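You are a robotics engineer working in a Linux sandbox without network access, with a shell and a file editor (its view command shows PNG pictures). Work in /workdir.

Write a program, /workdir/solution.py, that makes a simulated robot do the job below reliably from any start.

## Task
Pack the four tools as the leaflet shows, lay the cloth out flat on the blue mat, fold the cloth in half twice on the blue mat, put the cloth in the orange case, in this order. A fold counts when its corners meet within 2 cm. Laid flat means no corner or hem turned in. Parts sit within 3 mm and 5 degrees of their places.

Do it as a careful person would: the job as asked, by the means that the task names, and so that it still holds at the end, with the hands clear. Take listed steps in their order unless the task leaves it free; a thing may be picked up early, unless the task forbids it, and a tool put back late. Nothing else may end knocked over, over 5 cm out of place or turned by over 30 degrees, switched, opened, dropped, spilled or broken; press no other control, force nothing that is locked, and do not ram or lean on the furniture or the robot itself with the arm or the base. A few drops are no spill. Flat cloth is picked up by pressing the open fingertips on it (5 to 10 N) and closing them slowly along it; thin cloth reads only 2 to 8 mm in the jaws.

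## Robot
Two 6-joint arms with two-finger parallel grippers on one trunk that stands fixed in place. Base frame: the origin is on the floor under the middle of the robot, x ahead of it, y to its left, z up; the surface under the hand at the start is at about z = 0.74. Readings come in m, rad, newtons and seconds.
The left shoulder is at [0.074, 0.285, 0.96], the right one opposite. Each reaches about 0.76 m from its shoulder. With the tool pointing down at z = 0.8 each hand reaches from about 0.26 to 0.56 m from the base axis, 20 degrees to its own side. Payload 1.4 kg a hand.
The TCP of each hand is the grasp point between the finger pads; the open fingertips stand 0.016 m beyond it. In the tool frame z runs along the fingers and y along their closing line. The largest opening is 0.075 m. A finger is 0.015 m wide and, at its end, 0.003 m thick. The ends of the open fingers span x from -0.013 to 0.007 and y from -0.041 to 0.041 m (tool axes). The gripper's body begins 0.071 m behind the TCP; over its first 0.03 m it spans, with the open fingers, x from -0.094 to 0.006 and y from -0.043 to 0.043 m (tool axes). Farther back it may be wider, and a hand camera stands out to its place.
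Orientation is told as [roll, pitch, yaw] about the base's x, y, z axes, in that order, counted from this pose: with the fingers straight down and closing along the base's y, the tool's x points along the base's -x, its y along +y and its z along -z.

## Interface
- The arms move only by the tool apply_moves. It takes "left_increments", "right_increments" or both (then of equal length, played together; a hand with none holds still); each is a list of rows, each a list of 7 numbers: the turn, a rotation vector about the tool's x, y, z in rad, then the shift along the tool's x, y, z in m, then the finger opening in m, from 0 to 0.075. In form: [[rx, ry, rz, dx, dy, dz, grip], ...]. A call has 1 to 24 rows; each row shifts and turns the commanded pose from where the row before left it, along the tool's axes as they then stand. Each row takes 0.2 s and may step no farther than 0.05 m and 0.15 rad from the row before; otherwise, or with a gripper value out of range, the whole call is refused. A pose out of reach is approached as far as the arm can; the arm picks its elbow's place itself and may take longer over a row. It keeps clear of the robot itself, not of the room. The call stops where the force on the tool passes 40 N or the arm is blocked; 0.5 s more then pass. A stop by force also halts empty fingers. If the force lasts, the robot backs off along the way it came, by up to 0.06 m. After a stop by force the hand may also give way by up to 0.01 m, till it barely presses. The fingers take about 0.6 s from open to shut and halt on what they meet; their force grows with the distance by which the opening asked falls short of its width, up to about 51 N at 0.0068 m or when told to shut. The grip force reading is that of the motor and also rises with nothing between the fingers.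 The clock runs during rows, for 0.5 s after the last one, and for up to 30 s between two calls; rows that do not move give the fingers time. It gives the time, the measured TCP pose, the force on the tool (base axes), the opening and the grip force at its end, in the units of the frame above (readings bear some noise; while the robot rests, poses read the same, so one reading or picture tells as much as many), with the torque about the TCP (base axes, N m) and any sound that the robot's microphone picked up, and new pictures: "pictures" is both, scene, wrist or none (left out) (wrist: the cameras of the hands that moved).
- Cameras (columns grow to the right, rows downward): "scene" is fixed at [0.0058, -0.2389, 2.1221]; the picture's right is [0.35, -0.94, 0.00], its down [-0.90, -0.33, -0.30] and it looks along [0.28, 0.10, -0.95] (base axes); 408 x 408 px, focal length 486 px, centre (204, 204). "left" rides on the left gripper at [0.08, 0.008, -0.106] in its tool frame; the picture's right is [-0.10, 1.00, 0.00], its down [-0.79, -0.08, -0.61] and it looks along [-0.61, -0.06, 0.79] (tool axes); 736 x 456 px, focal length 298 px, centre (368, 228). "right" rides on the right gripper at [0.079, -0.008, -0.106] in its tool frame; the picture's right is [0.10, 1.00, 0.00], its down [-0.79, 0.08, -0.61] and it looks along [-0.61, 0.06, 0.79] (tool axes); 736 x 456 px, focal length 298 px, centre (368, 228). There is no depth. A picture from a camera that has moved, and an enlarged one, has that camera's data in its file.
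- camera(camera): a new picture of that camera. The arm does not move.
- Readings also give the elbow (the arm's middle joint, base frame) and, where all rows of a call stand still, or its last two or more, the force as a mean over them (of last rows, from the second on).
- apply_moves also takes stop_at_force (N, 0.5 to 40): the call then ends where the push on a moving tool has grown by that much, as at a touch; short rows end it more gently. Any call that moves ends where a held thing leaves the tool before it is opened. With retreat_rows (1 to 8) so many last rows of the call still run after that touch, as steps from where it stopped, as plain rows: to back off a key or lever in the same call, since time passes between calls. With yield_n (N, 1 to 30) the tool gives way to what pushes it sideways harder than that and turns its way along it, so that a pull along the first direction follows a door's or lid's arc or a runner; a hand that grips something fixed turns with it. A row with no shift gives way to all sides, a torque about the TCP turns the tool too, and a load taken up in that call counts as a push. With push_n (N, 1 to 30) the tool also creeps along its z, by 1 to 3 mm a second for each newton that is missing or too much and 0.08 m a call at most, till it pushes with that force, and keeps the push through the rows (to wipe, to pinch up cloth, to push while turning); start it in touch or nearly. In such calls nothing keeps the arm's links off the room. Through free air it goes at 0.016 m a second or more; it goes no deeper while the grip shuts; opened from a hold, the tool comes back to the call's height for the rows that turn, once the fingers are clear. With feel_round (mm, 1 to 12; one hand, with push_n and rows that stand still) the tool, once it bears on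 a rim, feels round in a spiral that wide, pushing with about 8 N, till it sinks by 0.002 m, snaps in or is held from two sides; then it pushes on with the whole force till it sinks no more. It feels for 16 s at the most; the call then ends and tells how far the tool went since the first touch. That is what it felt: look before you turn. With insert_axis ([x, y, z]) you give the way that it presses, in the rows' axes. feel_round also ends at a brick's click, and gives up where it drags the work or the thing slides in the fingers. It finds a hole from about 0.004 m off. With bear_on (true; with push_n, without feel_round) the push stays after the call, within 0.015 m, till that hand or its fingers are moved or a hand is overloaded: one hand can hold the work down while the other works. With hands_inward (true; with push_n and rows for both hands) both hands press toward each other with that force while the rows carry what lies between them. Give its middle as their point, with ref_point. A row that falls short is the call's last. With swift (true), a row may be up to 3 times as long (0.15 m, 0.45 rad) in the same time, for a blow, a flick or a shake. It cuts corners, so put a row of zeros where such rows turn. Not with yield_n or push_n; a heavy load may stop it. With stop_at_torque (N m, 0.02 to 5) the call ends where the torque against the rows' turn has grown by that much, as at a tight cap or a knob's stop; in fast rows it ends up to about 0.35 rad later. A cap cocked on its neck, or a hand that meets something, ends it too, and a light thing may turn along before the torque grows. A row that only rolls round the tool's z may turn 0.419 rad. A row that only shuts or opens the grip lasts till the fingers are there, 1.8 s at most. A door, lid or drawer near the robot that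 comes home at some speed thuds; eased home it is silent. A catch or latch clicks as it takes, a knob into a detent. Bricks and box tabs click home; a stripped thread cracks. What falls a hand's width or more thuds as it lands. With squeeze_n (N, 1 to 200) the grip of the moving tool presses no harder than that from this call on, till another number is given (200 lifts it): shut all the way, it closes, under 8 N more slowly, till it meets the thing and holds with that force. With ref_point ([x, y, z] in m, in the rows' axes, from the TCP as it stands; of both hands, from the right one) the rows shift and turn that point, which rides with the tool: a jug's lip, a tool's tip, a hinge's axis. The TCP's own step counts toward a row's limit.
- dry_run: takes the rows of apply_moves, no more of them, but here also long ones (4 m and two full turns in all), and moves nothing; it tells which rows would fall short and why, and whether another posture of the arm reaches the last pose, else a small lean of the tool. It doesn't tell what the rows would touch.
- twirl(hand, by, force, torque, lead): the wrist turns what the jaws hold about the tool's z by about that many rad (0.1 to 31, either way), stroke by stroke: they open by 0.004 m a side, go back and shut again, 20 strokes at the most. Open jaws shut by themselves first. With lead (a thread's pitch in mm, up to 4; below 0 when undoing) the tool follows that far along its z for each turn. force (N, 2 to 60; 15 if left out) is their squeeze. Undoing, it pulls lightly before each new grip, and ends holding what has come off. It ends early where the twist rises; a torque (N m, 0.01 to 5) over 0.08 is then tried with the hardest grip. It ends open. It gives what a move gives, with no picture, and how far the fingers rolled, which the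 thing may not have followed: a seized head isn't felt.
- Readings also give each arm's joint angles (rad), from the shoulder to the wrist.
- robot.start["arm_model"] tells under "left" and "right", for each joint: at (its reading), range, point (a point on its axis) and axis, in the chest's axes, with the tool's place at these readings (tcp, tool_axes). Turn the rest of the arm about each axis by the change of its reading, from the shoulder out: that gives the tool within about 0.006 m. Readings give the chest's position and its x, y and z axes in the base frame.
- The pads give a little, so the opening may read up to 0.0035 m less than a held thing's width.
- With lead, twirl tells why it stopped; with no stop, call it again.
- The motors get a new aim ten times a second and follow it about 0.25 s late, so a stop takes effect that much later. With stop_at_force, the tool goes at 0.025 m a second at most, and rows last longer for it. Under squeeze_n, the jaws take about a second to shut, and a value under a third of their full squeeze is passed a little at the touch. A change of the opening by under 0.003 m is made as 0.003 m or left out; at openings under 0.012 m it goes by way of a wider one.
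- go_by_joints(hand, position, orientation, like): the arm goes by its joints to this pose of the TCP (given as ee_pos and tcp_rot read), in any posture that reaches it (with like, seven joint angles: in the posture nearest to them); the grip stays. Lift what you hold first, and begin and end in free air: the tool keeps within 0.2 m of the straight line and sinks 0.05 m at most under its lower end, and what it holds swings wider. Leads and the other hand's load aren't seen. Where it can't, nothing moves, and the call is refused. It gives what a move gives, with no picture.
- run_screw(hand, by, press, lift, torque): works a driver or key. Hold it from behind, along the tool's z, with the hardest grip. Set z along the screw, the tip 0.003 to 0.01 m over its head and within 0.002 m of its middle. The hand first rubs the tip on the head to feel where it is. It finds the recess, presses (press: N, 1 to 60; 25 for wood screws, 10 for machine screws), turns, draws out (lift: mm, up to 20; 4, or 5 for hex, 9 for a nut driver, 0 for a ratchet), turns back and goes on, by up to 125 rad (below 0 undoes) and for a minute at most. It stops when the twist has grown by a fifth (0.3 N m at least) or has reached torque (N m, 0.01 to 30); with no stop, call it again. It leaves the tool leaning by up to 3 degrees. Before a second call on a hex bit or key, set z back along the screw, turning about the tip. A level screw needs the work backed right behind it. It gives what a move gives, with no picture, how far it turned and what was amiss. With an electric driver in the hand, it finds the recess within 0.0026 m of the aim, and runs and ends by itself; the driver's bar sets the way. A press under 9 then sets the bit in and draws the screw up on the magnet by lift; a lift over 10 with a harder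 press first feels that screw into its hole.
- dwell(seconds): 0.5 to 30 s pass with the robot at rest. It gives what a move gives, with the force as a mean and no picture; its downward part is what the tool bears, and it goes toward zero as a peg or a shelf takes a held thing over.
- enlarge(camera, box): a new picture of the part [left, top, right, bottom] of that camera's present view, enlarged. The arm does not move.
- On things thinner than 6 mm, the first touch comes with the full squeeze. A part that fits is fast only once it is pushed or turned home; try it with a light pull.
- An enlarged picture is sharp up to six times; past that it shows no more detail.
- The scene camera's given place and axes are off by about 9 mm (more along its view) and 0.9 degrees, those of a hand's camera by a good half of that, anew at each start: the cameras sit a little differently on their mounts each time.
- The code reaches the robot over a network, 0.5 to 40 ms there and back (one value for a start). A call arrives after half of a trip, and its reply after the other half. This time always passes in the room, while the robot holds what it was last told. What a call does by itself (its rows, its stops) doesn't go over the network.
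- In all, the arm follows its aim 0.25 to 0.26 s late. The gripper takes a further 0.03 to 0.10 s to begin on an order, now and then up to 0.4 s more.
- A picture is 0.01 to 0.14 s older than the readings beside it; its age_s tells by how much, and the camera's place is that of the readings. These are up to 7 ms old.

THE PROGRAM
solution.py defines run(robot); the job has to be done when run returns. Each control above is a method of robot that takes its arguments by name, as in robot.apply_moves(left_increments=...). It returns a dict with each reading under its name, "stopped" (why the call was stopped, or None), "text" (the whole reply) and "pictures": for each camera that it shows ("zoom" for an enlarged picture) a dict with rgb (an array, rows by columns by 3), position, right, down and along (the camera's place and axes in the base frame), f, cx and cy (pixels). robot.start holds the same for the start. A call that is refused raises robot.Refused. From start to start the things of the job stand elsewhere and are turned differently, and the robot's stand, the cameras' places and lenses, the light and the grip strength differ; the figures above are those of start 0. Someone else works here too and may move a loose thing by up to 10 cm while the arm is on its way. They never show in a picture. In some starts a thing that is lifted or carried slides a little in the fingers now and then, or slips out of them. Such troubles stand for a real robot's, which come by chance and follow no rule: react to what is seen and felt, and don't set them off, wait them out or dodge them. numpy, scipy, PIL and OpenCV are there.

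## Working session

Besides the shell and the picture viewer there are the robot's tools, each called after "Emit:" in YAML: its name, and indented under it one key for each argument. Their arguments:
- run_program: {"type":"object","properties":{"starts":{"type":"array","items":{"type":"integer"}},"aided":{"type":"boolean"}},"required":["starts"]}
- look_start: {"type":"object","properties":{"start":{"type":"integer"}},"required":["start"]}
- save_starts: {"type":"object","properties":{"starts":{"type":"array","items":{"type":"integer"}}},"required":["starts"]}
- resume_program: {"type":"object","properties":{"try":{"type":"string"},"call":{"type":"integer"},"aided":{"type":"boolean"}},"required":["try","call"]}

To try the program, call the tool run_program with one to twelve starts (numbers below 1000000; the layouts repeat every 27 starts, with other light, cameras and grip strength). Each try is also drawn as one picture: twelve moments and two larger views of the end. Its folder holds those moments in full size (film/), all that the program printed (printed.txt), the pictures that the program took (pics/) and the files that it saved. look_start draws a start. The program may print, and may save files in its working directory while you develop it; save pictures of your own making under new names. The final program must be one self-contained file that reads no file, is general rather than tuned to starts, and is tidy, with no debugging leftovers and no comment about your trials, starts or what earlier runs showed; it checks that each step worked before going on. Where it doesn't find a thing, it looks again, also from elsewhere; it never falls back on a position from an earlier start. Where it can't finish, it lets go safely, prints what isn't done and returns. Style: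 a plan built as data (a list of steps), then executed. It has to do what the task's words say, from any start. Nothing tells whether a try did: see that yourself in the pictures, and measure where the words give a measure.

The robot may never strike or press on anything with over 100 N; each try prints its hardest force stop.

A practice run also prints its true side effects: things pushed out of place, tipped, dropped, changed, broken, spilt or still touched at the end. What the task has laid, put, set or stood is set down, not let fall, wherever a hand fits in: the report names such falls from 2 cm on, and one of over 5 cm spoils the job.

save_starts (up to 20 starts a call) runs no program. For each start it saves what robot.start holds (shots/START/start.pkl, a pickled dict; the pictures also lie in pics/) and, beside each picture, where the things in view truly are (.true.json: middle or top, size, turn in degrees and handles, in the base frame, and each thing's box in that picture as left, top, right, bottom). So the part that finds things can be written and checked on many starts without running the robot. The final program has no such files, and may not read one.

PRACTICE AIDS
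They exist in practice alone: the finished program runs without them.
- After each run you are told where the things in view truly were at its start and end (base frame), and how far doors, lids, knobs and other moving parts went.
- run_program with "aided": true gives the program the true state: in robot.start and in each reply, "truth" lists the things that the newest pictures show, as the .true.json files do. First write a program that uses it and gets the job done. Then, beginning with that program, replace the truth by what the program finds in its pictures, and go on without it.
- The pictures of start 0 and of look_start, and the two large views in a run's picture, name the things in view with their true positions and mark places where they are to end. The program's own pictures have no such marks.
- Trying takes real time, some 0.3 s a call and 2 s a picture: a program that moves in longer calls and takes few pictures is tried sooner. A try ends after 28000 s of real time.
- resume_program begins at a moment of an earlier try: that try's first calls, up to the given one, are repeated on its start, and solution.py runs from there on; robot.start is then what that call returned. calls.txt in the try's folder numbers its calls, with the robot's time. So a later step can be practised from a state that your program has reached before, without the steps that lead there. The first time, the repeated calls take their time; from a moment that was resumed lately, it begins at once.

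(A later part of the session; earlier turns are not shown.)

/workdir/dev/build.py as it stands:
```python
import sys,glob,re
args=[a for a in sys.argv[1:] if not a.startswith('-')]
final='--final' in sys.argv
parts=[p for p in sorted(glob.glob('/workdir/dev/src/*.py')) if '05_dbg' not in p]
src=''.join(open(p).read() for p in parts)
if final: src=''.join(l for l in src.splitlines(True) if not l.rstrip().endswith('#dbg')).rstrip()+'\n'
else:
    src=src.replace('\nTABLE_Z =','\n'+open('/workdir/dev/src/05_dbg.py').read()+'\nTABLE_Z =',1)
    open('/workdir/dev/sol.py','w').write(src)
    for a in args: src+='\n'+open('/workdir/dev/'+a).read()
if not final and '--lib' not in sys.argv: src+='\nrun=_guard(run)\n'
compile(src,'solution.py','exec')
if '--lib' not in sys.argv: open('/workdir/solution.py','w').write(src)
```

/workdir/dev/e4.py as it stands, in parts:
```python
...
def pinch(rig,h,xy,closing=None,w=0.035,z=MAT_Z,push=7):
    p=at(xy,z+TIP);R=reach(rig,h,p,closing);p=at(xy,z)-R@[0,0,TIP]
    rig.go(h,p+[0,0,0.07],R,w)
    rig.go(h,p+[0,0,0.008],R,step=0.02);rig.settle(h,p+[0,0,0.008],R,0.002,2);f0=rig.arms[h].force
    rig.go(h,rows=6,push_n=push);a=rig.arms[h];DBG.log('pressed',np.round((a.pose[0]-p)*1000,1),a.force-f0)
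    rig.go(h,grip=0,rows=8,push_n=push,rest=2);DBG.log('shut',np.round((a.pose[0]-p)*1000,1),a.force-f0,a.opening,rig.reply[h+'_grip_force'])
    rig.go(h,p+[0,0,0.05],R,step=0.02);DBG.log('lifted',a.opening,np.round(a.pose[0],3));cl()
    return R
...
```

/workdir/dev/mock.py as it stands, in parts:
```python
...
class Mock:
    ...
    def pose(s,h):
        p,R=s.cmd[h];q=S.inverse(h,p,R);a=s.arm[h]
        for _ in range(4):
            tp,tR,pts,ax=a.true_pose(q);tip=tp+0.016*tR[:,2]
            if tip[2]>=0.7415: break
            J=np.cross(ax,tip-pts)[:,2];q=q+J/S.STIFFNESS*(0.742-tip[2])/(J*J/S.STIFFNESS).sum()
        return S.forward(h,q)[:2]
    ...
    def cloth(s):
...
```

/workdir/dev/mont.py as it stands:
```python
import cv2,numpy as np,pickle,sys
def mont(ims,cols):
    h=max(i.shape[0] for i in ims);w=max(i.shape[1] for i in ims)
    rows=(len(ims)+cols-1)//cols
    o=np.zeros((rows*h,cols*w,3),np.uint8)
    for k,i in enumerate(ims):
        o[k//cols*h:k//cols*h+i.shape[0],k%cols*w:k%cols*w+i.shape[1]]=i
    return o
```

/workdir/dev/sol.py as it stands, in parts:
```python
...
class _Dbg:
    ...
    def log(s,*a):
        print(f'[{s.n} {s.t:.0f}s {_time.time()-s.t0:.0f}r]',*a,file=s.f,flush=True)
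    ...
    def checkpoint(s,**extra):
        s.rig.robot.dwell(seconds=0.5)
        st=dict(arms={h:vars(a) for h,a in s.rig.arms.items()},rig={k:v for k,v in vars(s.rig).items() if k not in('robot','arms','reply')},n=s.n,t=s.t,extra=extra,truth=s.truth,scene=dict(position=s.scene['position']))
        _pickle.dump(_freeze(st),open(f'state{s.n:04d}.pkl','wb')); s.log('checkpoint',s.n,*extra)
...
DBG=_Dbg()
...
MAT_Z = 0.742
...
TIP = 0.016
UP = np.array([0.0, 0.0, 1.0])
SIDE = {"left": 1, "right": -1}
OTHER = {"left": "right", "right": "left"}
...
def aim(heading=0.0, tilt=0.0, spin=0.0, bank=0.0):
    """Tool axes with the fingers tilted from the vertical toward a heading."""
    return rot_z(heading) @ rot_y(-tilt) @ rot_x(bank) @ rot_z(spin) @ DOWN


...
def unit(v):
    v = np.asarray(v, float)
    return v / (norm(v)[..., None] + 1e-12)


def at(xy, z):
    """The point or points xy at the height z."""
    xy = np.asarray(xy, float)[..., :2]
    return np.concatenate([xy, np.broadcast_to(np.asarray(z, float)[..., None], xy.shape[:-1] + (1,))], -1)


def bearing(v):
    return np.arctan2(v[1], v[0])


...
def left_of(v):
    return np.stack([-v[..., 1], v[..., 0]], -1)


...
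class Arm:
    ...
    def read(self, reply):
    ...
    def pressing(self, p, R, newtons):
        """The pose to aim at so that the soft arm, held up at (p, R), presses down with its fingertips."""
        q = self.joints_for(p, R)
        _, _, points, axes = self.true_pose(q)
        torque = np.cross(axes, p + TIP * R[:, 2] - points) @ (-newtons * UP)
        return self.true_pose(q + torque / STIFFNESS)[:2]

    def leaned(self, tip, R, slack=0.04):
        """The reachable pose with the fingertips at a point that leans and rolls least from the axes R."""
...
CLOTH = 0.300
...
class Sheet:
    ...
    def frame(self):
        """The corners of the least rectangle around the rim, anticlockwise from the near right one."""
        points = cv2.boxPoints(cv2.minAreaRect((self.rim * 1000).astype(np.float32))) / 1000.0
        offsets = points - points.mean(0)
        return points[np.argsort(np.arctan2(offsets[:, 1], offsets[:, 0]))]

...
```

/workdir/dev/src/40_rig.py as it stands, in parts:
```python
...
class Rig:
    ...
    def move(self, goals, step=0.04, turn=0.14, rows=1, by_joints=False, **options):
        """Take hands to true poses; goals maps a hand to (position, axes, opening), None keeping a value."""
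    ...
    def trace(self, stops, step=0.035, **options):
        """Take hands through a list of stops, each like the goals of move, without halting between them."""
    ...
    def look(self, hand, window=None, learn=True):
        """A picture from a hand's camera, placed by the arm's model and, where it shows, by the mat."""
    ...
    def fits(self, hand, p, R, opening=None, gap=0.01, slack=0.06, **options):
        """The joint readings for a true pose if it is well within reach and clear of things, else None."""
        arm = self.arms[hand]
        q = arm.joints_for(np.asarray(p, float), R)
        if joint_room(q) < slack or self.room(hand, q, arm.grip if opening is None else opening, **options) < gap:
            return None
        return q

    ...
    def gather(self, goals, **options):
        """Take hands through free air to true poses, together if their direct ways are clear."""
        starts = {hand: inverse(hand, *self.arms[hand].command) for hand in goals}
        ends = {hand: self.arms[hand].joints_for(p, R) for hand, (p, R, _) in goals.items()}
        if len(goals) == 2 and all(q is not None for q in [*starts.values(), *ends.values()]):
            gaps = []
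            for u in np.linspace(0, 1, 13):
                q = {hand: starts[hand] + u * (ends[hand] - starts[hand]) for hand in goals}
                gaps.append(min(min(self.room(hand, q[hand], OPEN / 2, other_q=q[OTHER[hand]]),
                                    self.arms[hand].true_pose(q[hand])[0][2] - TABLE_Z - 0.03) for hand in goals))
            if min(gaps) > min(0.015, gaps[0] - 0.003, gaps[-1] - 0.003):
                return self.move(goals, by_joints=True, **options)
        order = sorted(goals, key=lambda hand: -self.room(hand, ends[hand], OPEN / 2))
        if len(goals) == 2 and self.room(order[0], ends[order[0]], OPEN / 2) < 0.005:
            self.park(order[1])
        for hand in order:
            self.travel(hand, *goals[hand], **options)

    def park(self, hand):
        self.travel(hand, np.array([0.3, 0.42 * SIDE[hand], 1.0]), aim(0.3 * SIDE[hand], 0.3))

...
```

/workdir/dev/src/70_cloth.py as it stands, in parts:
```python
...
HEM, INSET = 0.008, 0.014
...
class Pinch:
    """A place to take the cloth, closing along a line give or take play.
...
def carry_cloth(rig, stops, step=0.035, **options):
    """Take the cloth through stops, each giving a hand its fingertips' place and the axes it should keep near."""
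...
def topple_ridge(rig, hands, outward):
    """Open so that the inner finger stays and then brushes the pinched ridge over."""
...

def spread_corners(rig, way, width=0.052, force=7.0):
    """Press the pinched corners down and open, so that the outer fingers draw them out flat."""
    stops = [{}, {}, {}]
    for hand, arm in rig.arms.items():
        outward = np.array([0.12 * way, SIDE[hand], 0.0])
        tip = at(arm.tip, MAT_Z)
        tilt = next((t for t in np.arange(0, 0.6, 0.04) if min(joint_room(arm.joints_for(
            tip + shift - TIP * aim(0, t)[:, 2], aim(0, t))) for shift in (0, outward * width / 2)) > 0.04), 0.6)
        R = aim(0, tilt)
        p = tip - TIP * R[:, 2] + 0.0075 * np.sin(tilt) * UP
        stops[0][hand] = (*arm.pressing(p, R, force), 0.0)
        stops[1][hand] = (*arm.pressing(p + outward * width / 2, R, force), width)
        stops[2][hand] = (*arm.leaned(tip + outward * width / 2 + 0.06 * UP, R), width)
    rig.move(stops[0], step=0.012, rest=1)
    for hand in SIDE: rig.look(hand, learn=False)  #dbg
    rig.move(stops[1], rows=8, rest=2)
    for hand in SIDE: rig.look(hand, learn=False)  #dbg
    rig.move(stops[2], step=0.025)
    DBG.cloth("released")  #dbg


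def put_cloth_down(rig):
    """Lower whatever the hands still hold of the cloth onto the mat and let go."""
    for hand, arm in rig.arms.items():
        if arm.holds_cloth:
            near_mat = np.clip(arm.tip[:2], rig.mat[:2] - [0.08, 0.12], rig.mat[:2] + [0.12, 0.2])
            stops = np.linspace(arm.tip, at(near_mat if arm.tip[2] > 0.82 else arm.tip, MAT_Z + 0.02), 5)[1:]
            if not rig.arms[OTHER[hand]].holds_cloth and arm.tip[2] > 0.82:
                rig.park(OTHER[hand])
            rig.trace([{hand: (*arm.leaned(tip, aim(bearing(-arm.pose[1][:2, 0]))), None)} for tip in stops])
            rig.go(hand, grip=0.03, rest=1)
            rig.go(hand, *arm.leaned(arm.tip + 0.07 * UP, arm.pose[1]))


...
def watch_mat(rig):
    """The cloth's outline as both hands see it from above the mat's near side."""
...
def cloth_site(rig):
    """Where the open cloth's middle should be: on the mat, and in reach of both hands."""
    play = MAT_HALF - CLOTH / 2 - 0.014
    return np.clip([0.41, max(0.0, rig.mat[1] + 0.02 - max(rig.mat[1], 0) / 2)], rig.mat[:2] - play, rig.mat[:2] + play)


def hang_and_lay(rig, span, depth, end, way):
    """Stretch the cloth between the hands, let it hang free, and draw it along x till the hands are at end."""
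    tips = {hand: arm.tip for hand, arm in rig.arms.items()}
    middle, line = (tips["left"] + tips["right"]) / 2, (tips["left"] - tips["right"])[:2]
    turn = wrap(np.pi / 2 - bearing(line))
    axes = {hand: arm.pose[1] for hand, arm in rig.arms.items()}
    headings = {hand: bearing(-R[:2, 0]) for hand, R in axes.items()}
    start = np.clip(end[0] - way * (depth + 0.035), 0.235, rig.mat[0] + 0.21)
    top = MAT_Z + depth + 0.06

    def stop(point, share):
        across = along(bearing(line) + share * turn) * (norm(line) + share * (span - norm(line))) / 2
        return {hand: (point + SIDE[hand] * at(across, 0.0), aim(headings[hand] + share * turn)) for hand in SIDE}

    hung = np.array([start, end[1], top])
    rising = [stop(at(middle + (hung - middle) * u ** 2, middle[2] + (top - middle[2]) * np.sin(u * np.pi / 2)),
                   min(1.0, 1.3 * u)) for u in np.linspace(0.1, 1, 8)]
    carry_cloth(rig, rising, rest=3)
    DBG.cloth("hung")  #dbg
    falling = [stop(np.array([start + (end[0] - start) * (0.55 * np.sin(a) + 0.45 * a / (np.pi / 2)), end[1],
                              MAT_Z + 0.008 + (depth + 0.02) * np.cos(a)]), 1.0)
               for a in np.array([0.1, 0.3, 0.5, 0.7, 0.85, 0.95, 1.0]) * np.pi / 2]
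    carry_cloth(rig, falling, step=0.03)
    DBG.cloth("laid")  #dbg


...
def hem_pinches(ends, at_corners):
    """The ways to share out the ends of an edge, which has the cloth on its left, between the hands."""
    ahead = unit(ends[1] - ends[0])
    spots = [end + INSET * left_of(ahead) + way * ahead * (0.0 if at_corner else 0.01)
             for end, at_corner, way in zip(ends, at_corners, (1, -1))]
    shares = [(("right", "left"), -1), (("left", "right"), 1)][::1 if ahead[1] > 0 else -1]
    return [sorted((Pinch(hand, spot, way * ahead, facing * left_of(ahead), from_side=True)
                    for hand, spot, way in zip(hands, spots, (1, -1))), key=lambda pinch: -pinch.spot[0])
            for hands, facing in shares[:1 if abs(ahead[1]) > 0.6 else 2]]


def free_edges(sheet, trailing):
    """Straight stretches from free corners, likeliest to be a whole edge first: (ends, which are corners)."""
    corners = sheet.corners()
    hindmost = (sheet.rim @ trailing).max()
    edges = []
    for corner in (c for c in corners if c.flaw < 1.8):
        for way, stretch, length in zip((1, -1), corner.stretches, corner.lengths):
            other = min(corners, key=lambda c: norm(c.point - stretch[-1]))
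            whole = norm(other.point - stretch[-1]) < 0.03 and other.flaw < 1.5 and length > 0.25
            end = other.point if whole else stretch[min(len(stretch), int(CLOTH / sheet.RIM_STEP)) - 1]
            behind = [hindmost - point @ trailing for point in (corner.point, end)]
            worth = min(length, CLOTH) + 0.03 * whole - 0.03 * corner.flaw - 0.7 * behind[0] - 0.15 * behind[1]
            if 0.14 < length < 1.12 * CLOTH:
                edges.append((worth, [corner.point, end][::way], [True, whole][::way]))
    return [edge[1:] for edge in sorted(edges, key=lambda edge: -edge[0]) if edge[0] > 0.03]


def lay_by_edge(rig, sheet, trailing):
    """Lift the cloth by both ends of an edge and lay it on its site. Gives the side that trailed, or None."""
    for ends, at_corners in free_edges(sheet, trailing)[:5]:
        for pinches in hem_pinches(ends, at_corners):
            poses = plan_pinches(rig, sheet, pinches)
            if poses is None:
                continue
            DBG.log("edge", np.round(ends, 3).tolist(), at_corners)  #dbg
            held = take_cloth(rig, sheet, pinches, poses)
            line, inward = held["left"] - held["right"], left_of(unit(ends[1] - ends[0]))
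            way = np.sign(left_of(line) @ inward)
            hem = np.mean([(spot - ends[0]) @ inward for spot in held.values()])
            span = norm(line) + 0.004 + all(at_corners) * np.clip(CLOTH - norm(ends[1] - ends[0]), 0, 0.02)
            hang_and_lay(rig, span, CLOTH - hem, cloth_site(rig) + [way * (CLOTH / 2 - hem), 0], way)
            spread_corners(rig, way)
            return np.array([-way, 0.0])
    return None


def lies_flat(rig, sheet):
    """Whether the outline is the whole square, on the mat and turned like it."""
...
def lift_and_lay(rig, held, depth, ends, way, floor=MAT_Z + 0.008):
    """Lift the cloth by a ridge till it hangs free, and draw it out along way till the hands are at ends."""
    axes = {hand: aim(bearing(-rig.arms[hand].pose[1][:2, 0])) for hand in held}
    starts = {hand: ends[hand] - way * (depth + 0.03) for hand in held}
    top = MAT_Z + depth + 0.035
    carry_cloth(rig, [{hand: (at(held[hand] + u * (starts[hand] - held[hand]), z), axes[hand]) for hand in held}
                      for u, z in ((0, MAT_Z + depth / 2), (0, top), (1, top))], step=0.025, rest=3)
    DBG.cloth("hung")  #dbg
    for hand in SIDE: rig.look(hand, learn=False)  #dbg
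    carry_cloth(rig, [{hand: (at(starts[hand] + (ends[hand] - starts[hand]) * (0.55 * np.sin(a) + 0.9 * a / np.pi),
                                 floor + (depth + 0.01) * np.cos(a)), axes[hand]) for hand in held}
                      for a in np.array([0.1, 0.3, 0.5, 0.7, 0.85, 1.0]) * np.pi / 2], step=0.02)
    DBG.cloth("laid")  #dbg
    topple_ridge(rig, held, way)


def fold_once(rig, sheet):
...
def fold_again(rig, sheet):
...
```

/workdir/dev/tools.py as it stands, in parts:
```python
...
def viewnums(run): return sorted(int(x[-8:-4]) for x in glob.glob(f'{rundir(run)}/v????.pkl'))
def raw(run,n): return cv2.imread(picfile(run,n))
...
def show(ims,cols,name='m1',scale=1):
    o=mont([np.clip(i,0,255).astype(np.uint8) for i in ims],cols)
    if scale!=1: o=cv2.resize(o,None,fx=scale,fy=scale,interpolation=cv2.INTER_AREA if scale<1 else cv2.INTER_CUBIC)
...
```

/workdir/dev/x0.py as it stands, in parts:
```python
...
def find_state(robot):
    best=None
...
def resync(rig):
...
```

View /workdir/dev/m1.png

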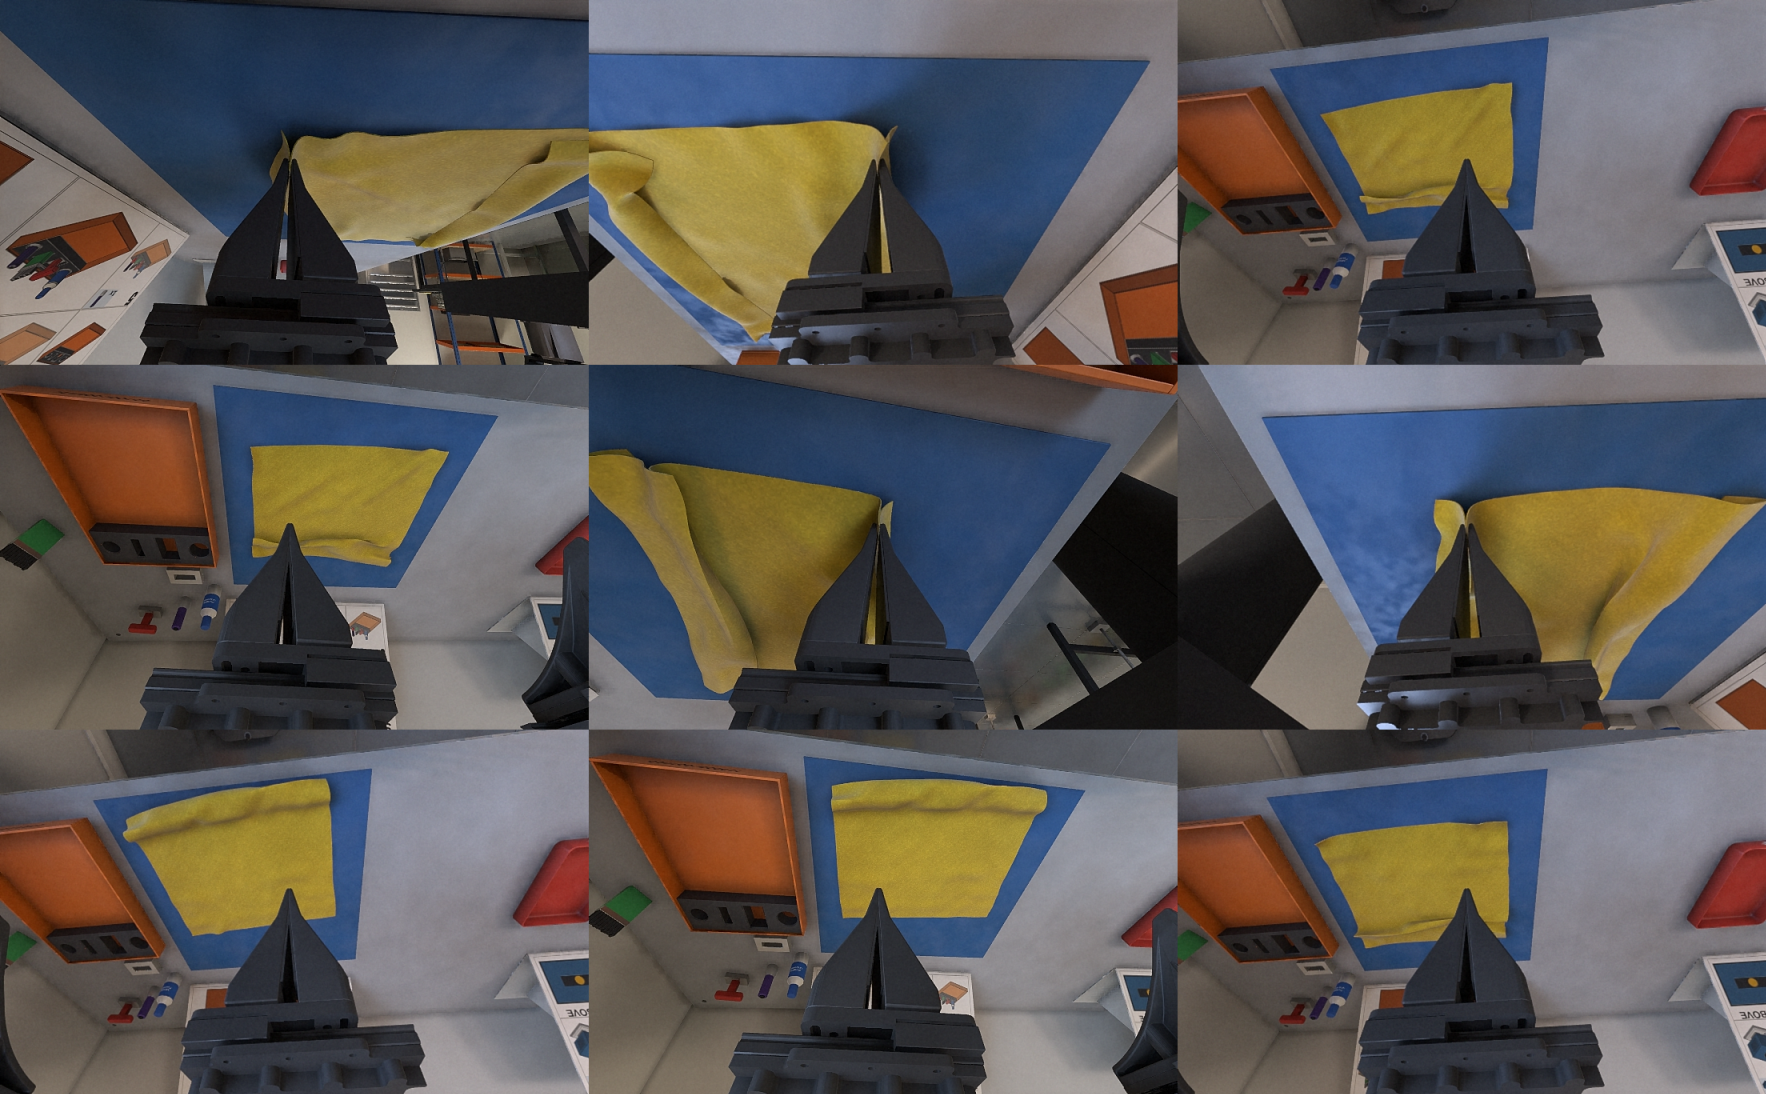

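View /workdir/runs/017_start21/film.png

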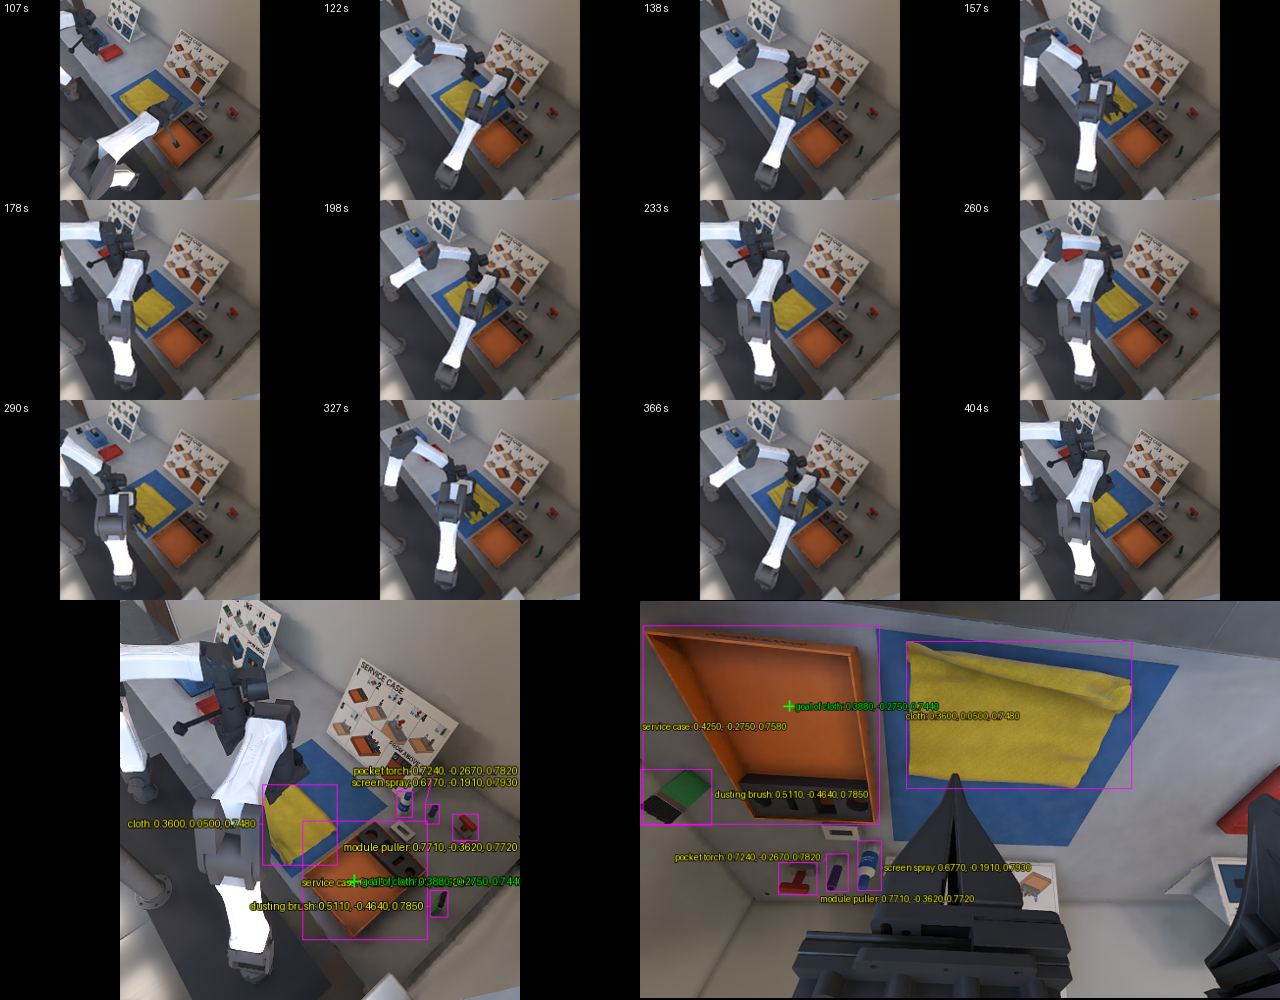

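```bash
cd /workdir/dev; python - <<'E'
import re
s=open('src/70_cloth.py').read()
a=s.index('def spread_corners');b=s.index('def put_cloth_down')
s=s[:a]+'''def press_hem_flat(rig, outward, width=0.046, force=7.0):
    """Set the pinched hem down pointing outward, press it, and open while drawing it outward."""
    stops = [{}, {}, {}]
    for hand, arm in rig.arms.items():
        tip = at(arm.tip[:2] - 0.012 * outward, MAT_Z)
        end = tip + at((width / 2 + 0.035) * outward, 0.0)
        R = arm.leaned(end, aim(bearing(-arm.pose[1][:2, 0])))[1]
        stops[0][hand] = (*arm.pressing(tip - TIP * R[:, 2], R, force), 0.0)
        stops[1][hand] = (*arm.pressing(end - TIP * R[:, 2], R, force), width)
        stops[2][hand] = (*arm.leaned(end + 0.06 * UP, R), width)
    for hand in SIDE: rig.look(hand, learn=False)  #dbg
    rig.move(stops[0], step=0.012, rest=1)
    DBG.cloth("pressed")  #dbg
    for hand in SIDE: rig.look(hand, learn=False)  #dbg
    rig.move(stops[1], rows=8, rest=2)
    for hand in SIDE: rig.look(hand, learn=False)  #dbg
    rig.move(stops[2], step=0.025)
    DBG.cloth("released")  #dbg


def draw_edge(rig, sheet, ends, stroke, force=6.5):
    """Press on both ends of an edge, which has the cloth on its left, and draw it outward."""
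    ahead = unit(ends[1] - ends[0])
    outward = -left_of(ahead)
    spots = [end - 0.02 * outward + way * 0.025 * ahead for end, way in zip(ends, (1, -1))]
    hands = ("right", "left")[::1 if ahead[1] > 0 else -1]
    touches = [Pinch(hand, spot + stroke * outward * (outward[0] > 0), outward, way * ahead, play=1.0) for hand, spot, way in zip(hands, spots, (1, -1))]
    axes = {}
    for t in touches:
        for heading, tilt in sorted(itertools.product(bearing(t.wide_side) + np.linspace(-1.6, 1.6, 9), np.arange(0, 0.6, 0.08)), key=lambda c: c[1] + 0.3 * abs(c[0] - bearing(t.wide_side))):
            R = aim(heading, tilt)
            spot = spots[hands.index(t.hand)]
            if all(rig.fits(t.hand, at(spot + u * (stroke + 0.01) * outward, MAT_Z) - TIP * R[:, 2], R, 0.0, gap=0.006, slack=0.04, skip=(OTHER[t.hand],)) is not None for u in (0, 1)):
                axes[t.hand] = R
                break
    poses = {hand: (at(spot, MAT_Z) - TIP * axes[hand][:, 2], axes[hand]) for hand, spot in zip(hands, spots)}
    rig.gather({hand: (p + 0.04 * UP, R, 0.0) for hand, (p, R) in poses.items()})
    rig.trace([{hand: (p + 0.004 * UP, R, None) for hand, (p, R) in poses.items()},
               {hand: (*rig.arms[hand].pressing(p, R, force), None) for hand, (p, R) in poses.items()}], step=0.014, rest=1)
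    before = {hand: rig.arms[hand].tip for hand in hands}
    shift = at((stroke + 0.01) * outward, 0.0)
    rig.move({hand: (*rig.arms[hand].pressing(p + shift, R, force), None) for hand, (p, R) in poses.items()}, step=0.01, rest=2)
    DBG.log("drew", {h: np.round((rig.arms[h].tip - before[h]) * 1000).tolist() for h in hands})  #dbg
    for hand in SIDE: rig.look(hand, learn=False)  #dbg
    rig.move({hand: (*rig.arms[hand].leaned(rig.arms[hand].tip + 0.05 * UP, R), None) for hand, (p, R) in poses.items()}, step=0.025)
    DBG.cloth("drawn")  #dbg


'''+s[b:]
a=s.index('    falling = [stop(');b=s.index('    carry_cloth(rig, falling')
s=s[:a]+'''    run = abs(end[0] - start)
    falling = [stop(np.array([start + way * x, end[1], MAT_Z + z]), 1.0) for x, z in (
        (0.0, depth + 0.02), (0.3 * run, 0.72 * depth), (0.6 * run, 0.36 * depth), (0.87 * run, 0.03), (run, 0.024))]
'''+s[b:]
s=s.replace("start = np.clip(end[0] - way * (depth + 0.035), 0.235, rig.mat[0] + 0.21)","start = np.clip(end[0] - way * (depth + 0.06), 0.235, rig.mat[0] + 0.21)")
a=s.index('    spots = [end + INSET * left_of(ahead)');b=s.index('def free_edges')
s=s[:a]+'''    spots = [end + way * ahead * (INSET + (0.0 if at_corner else 0.01))
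             for end, at_corner, way in zip(ends, at_corners, (1, -1))]
    shares = [("right", "left"), ("left", "right")][::1 if ahead[1] > 0 else -1]
    return [sorted((Pinch(hand, spot, left_of(ahead), way * ahead, from_side=True)
                    for hand, spot, way in zip(hands, spots, (1, -1))), key=lambda pinch: -pinch.spot[0])
            for hands in shares[:1 if abs(ahead[1]) > 0.6 else 2]]


'''+s[b:]
s=s.replace('''            hang_and_lay(rig, span, CLOTH - hem, cloth_site(rig) + [way * (CLOTH / 2 - hem), 0], way)
            spread_corners(rig, way)''','''            DBG.log("hem", hem, span)  #dbg
            hang_and_lay(rig, span, CLOTH - 0.05, cloth_site(rig) + [way * (CLOTH / 2 - 0.045), 0], way)
            press_hem_flat(rig, np.array([way, 0.0]))''')
a=s.index('    carry_cloth(rig, [{hand: (at(starts[hand] + (ends[hand]');b=s.index('    DBG.cloth("laid")  #dbg\n    topple_ridge(rig, held, way)')
s=s[:a]+'''    carry_cloth(rig, [{hand: (at(starts[hand] + u * (ends[hand] - starts[hand]), floor + z), axes[hand]) for hand in held}
                      for u, z in ((0, depth + 0.01), (0.4, 0.5 * depth), (0.8, 0.005), (1, 0))], step=0.02)
    for hand in SIDE: rig.look(hand, learn=False)  #dbg
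'''+s[b:]
s=s.replace("ends[hand] - way * (depth + 0.03) for","ends[hand] - way * (depth + 0.06) for")
open('src/70_cloth.py','w').write(s)
s=open('src/40_rig.py').read()
s=s.replace('''                return self.move(goals, by_joints=True, **options)
''','''                if self.move(goals, by_joints=True, **options):
                    return
                self.park("left")
''')
open('src/40_rig.py','w').write(s)
E
cat > e11.py <<'E'
def run(robot):
    rig,_=find_state(robot);DBG.n-=1;resync(rig)
    sheet=watch_mat(rig);tr=np.array([1.0,0])
    for i in range(2):
        tr=lay_by_edge(rig,sheet,tr);sheet=watch_mat(rig);DBG.log('flat',lies_flat(rig,sheet));DBG.checkpoint()
    f=sheet.frame()
    draw_edge(rig,sheet,f[1:3],0.05);sheet=watch_mat(rig);DBG.log('flat',lies_flat(rig,sheet));DBG.checkpoint()
    f=sheet.frame()
    draw_edge(rig,sheet,f[[3,0]],0.04);sheet=watch_mat(rig);DBG.log('flat',lies_flat(rig,sheet));DBG.checkpoint()
    if not lies_flat(rig,sheet): return
    sheet=fold_once(rig,sheet);DBG.checkpoint()
    sheet=fold_again(rig,sheet);DBG.checkpoint()
E
python build.py x0.py e11.py && python mock.py 012_start21:75 && grep -v "regis\|travel" /tmp/mock/dbg.txt | cut -c1-200
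```

```text
r/runs/012_start21/state0075.pkl
EXC Trouble('the cloth has been moved') [70, 1470, 1406, 1075]
012_start21:75 sim 89 cpu 3
[79 2s 0r] viewpoint left [0.48 0.07 0.88] [-1.45 -0.06 -0.85] 1.0
[81 6s 1r] edge [[0.583, -0.079], [0.552, 0.227]] [np.True_, True]
[85 12s 1r] pressed {'right': [-6.0, -2.0, -3.0], 'left': [-3.0, -0.0, 0.0]}
[86 14s 1r] shut {'right': (0.002, [-5.0, -4.0, -3.0]), 'left': (0.002, [-3.0, 1.0, 0.0])}
[87 16s 1r] PINCH 0 {'right': (0.002, True, 96, 32, [0.555, -0.075]), 'left': (0.002, True, -84, 0, [0.525, 0.21])}
[89 16s 1r] hem 0.05238220462951795 0.28675520693208806
[90 20s 1r] cloth hung [[342, 193, 743], [556, 229, 743], [585, -75, 751], [365, -80, 744]] 0.83 0.767
[91 24s 1r] cloth laid [[342, 193, 743], [556, 229, 743], [585, -75, 751], [365, -80, 744]] 0.83 0.767
[94 26s 1r] cloth pressed [[342, 193, 743], [556, 229, 743], [585, -75, 751], [365, -80, 744]] 0.83 0.767
[100 30s 1r] cloth released [[286, -100, 744], [586, -100, 744], [586, 200, 744], [286, 200, 744]] 0.83 0.767
[103 33s 1r] viewpoint left [0.48 0.08 0.88] [-1.44 -0.06 -0.85] 1.0
[105 38s 2r] flat? [0.3   0.299 0.3   0.299] [0.002 0.003 0.003 0.002] 0.998 -0.026 0.0
[105 38s 2r] flat True
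[106 38s 2r] checkpoint 106
[106 38s 2r] edge [[0.288, 0.198], [0.287, -0.097]] [np.True_, True]
[110 43s 2r] pressed {'left': [-1.0, 1.0, 0.0], 'right': [-1.0, -2.0, 0.0]}
[111 45s 2r] shut {'left': (0.002, [-2.0, -0.0, 0.0]), 'right': (0.002, [-2.0, -1.0, 0.0])}
[112 46s 2r] PINCH 0 {'left': (0.002, True, -90, 0, [0.316, 0.184]), 'right': (0.002, True, 90, 0, [0.315, -0.084])}
[114 46s 2r] hem 0.045666429013655876 0.2765943956923016
[115 51s 2r] cloth hung [[286, -100, 744], [586, -100, 744], [586, 200, 744], [286, 200, 744]] 0.83 0.767
[116 55s 2r] cloth laid [[286, -100, 744], [586, -100, 744], [586, 200, 744], [286, 200, 744]] 0.83 0.767
[119 56s 2r] cloth pressed [[286, -100, 744], [586, -100, 744], [586, 200, 744], [286, 200, 744]] 0.83 0.767
[125 60s 2r] cloth released [[259, -100, 744], [559, -100, 744], [559, 200, 744], [259, 200, 744]] 0.83 0.767
[128 63s 2r] flat? [0.3 0.3 0.3 0.3] [0.003 0.003 0.004 0.003] 0.998 0.001 0.0
[128 63s 2r] flat True
[129 64s 2r] checkpoint 129
[132 70s 2r] drew {'right': [59.0, 0.0, -0.0], 'left': [60.0, -0.0, 0.0]}
[135 72s 2r] cloth drawn [[259, -100, 744], [559, -100, 744], [559, 200, 744], [259, 200, 744]] 0.83 0.767
[138 74s 3r] flat? [0.3 0.3 0.3 0.3] [0.003 0.003 0.004 0.003] 0.996 0.001 0.0
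[138 74s 3r] flat True
[139 75s 3r] checkpoint 139
[142 81s 3r] drew {'left': [-50.0, -0.0, 0.0], 'right': [-50.0, 0.0, 0.0]}
[145 82s 3r] cloth drawn [[259, -100, 744], [559, -100, 744], [559, 200, 744], [259, 200, 744]] 0.83 0.767
[148 86s 3r] flat? [0.3 0.3 0.3 0.3] [0.002 0.004 0.004 0.002] 0.998 0.001 -0.0
[148 86s 3r] flat True
[149 86s 3r] checkpoint 149
[149 86s 3r] flat? [0.3 0.3 0.3 0.3] [0.002 0.004 0.004 0.002] 0.998 0.001 -0.0
[151 89s 3r] Traceback (most recent call last):
  File "/workdir/solution.py", line 70, in run
    try: f(robot)
         ~^^^^^^^
  File "/workdir/solution.py", line 1470, in run
    sheet=fold_once(rig,sheet);DBG.checkpoint()
  File "/workdir/solution.py", line 1406, in fold_once
    held = take_cloth(rig, sheet, pinches)
  File "/workdir/solution.py", line 1075, in take_cloth
    raise Trouble("the cloth has been moved")
<run_path>.Trouble: the cloth has been moved
```

Emit:
resume_program:
  try: "012_start21"
  call: 74
  aided: true

```text
start 21: the program ran to its end; ended at 226 s after 87 calls; force stops 0; side effects: none; picture: runs/019_start21/film.png
truly, at the start (base frame, m): screen spray middle [0.677, -0.191, 0.793], turned -82.0 degrees; module puller middle [0.771, -0.362, 0.772], turned -9.0 degrees; dusting brush middle [0.511, -0.464, 0.785], turned 25.0 degrees; pocket torch middle [0.724, -0.267, 0.782], turned -36.0 degrees; cloth middle [0.405, 0.409, 0.759], its own corners [[0.278, 0.442, 0.745], [0.349, 0.39, 0.741], [0.469, 0.353, 0.741], [0.425, 0.484, 0.752]], 26% lying open; blue mat top [0.46, 0.06, 0.742], turned -90.0 degrees; orange case top [0.388, -0.275, 0.744], turned -90.0 degrees; service case middle [0.425, -0.275, 0.758], turned -90.0 degrees; brush holder middle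 [0.62, -0.245, 0.749], turned -90.0 degrees
truly, at the end (base frame, m): screen spray middle [0.677, -0.191, 0.793], turned -82.0 degrees; module puller middle [0.771, -0.362, 0.772], turned -9.0 degrees; dusting brush middle [0.511, -0.464, 0.785], turned 25.0 degrees; pocket torch middle [0.724, -0.267, 0.782], turned -36.0 degrees; cloth middle [0.42, 0.048, 0.745], its own corners [[0.261, 0.198, 0.743], [0.577, 0.198, 0.744], [0.568, -0.112, 0.752], [0.254, -0.095, 0.743]], 94% lying open; blue mat top [0.46, 0.06, 0.742], turned -90.0 degrees; orange case top [0.388, -0.275, 0.744], turned -90.0 degrees; service case middle [0.425, -0.275, 0.758], turned -90.0 degrees; brush holder middle [0.62, -0.245, 0.749], turned -90.0 degrees
r/runs/012_start21/state0075.pkl
```

```bash
cd /workdir/dev; python -c "
from tools import *
r='019_start21'
log(r,'flat|PINCH|TROUB|!!|cloth|edge|drew|hem|check',w=170)
ns=viewnums(r);print(ns)
show([raw(r,n)[0:380,110:630] for n in ns if n>85],7,scale=0.52)
"
```

```text
79 edge [[.588 -.078] [.553 .221]] [True np.True_]
85 PINCH 0 {right: (.0019 True 97 32 [.556 -.07]) left: (.0 True -83 0 [.527 .204])}
92 PINCH 1 {left: (.0019 True -83 0 [.523 .204])}
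93 hem .043566349027667026 .26820973058949543
94 cloth hung [[239 221 803] [262 179 1038] [237 -99 1054] [248 -82 788]] .14 1.069
95 cloth laid [[265 218 743] [544 183 743] [530 -98 776] [264 -95 749]] .9 .787
98 cloth pressed [[265 219 743] [546 186 749] [516 -105 750] [263 -95 749]] .86 .76
104 cloth released [[265 219 743] [570 192 743] [552 -93 746] [263 -95 749]] .91 .76
107 flat? [.303 .311 .303 .311] [.011 .007 .017 .005] .981 -.001 -.03
107 flat True
108 checkpoint 108
108 edge [[.269 .215] [.268 -.093]] [np.True_ True]
114 PINCH 0 {left: (.0019 True -90 0 [.297 .201]) right: (.0019 True 90 0 [.296 -.079])}
116 hem .03701483942449397 .285377199169231
117 cloth hung [[629 204 1034] [645 189 793] [637 -108 792] [631 -104 1032]] .1 1.066
118 cloth laid [[314 210 748] [587 198 745] [585 -105 755] [316 -109 748]] .87 .778
121 cloth pressed [[307 209 742] [587 198 745] [585 -105 755] [310 -107 743]] .88 .768
127 cloth released [[277 202 743] [587 198 745] [585 -105 755] [275 -101 743]] .93 .77
132 flat? [.312 .313 .312 .313] [.006 .003 .012 .007] 1.003 -.018 -.01
132 flat True
133 checkpoint 133
136 drew {right: [5.0 -1.0 -2.0] left: [6.0 1.0 -1.0]}
139 cloth drawn [[277 202 743] [588 198 744] [587 -107 751] [275 -101 743]] .93 .77
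144 flat? [.312 .316 .312 .316] [.009 .002 .011 .006] 1.006 -.018 -.01
144 flat True
145 checkpoint 145
146 !! right hand out of reach approached as far as the arm can: row 4 (row 4: the arm would meet the other arm; short by .007 m and .052 rad)
151 drew {left: [-33.0 -6.0 .0] right: [-23.0 5.0 .0]}
154 !! right hand out of reach approached as far as the arm can: row 2 (row 2: the arm would meet the other arm; short by .016 m and .0 rad)
154 cloth drawn [[261 198 743] [577 198 744] [568 -112 752] [254 -95 743]] .94 .773
155 !! right hand out of reach approached as far as the arm can: row 1 (row 1: the arm would meet the other arm; short by .013 m and .087 rad)
160 flat? [.317 .316 .317 .316] [.013 .005 .01 .012] .998 .003 -.02
160 flat False
161 checkpoint 161
161 flat? [.317 .316 .317 .316] [.013 .005 .01 .012] .998 .003 -.02
[78, 79, 81, 82, 86, 87, 89, 93, 96, 97, 99, 100, 102, 103, 106, 107, 110, 111, 115, 116, 119, 120, 122, 123, 125, 126, 129, 130, 132, 137, 138, 141, 142, 144, 152, 153, 159, 160]
```

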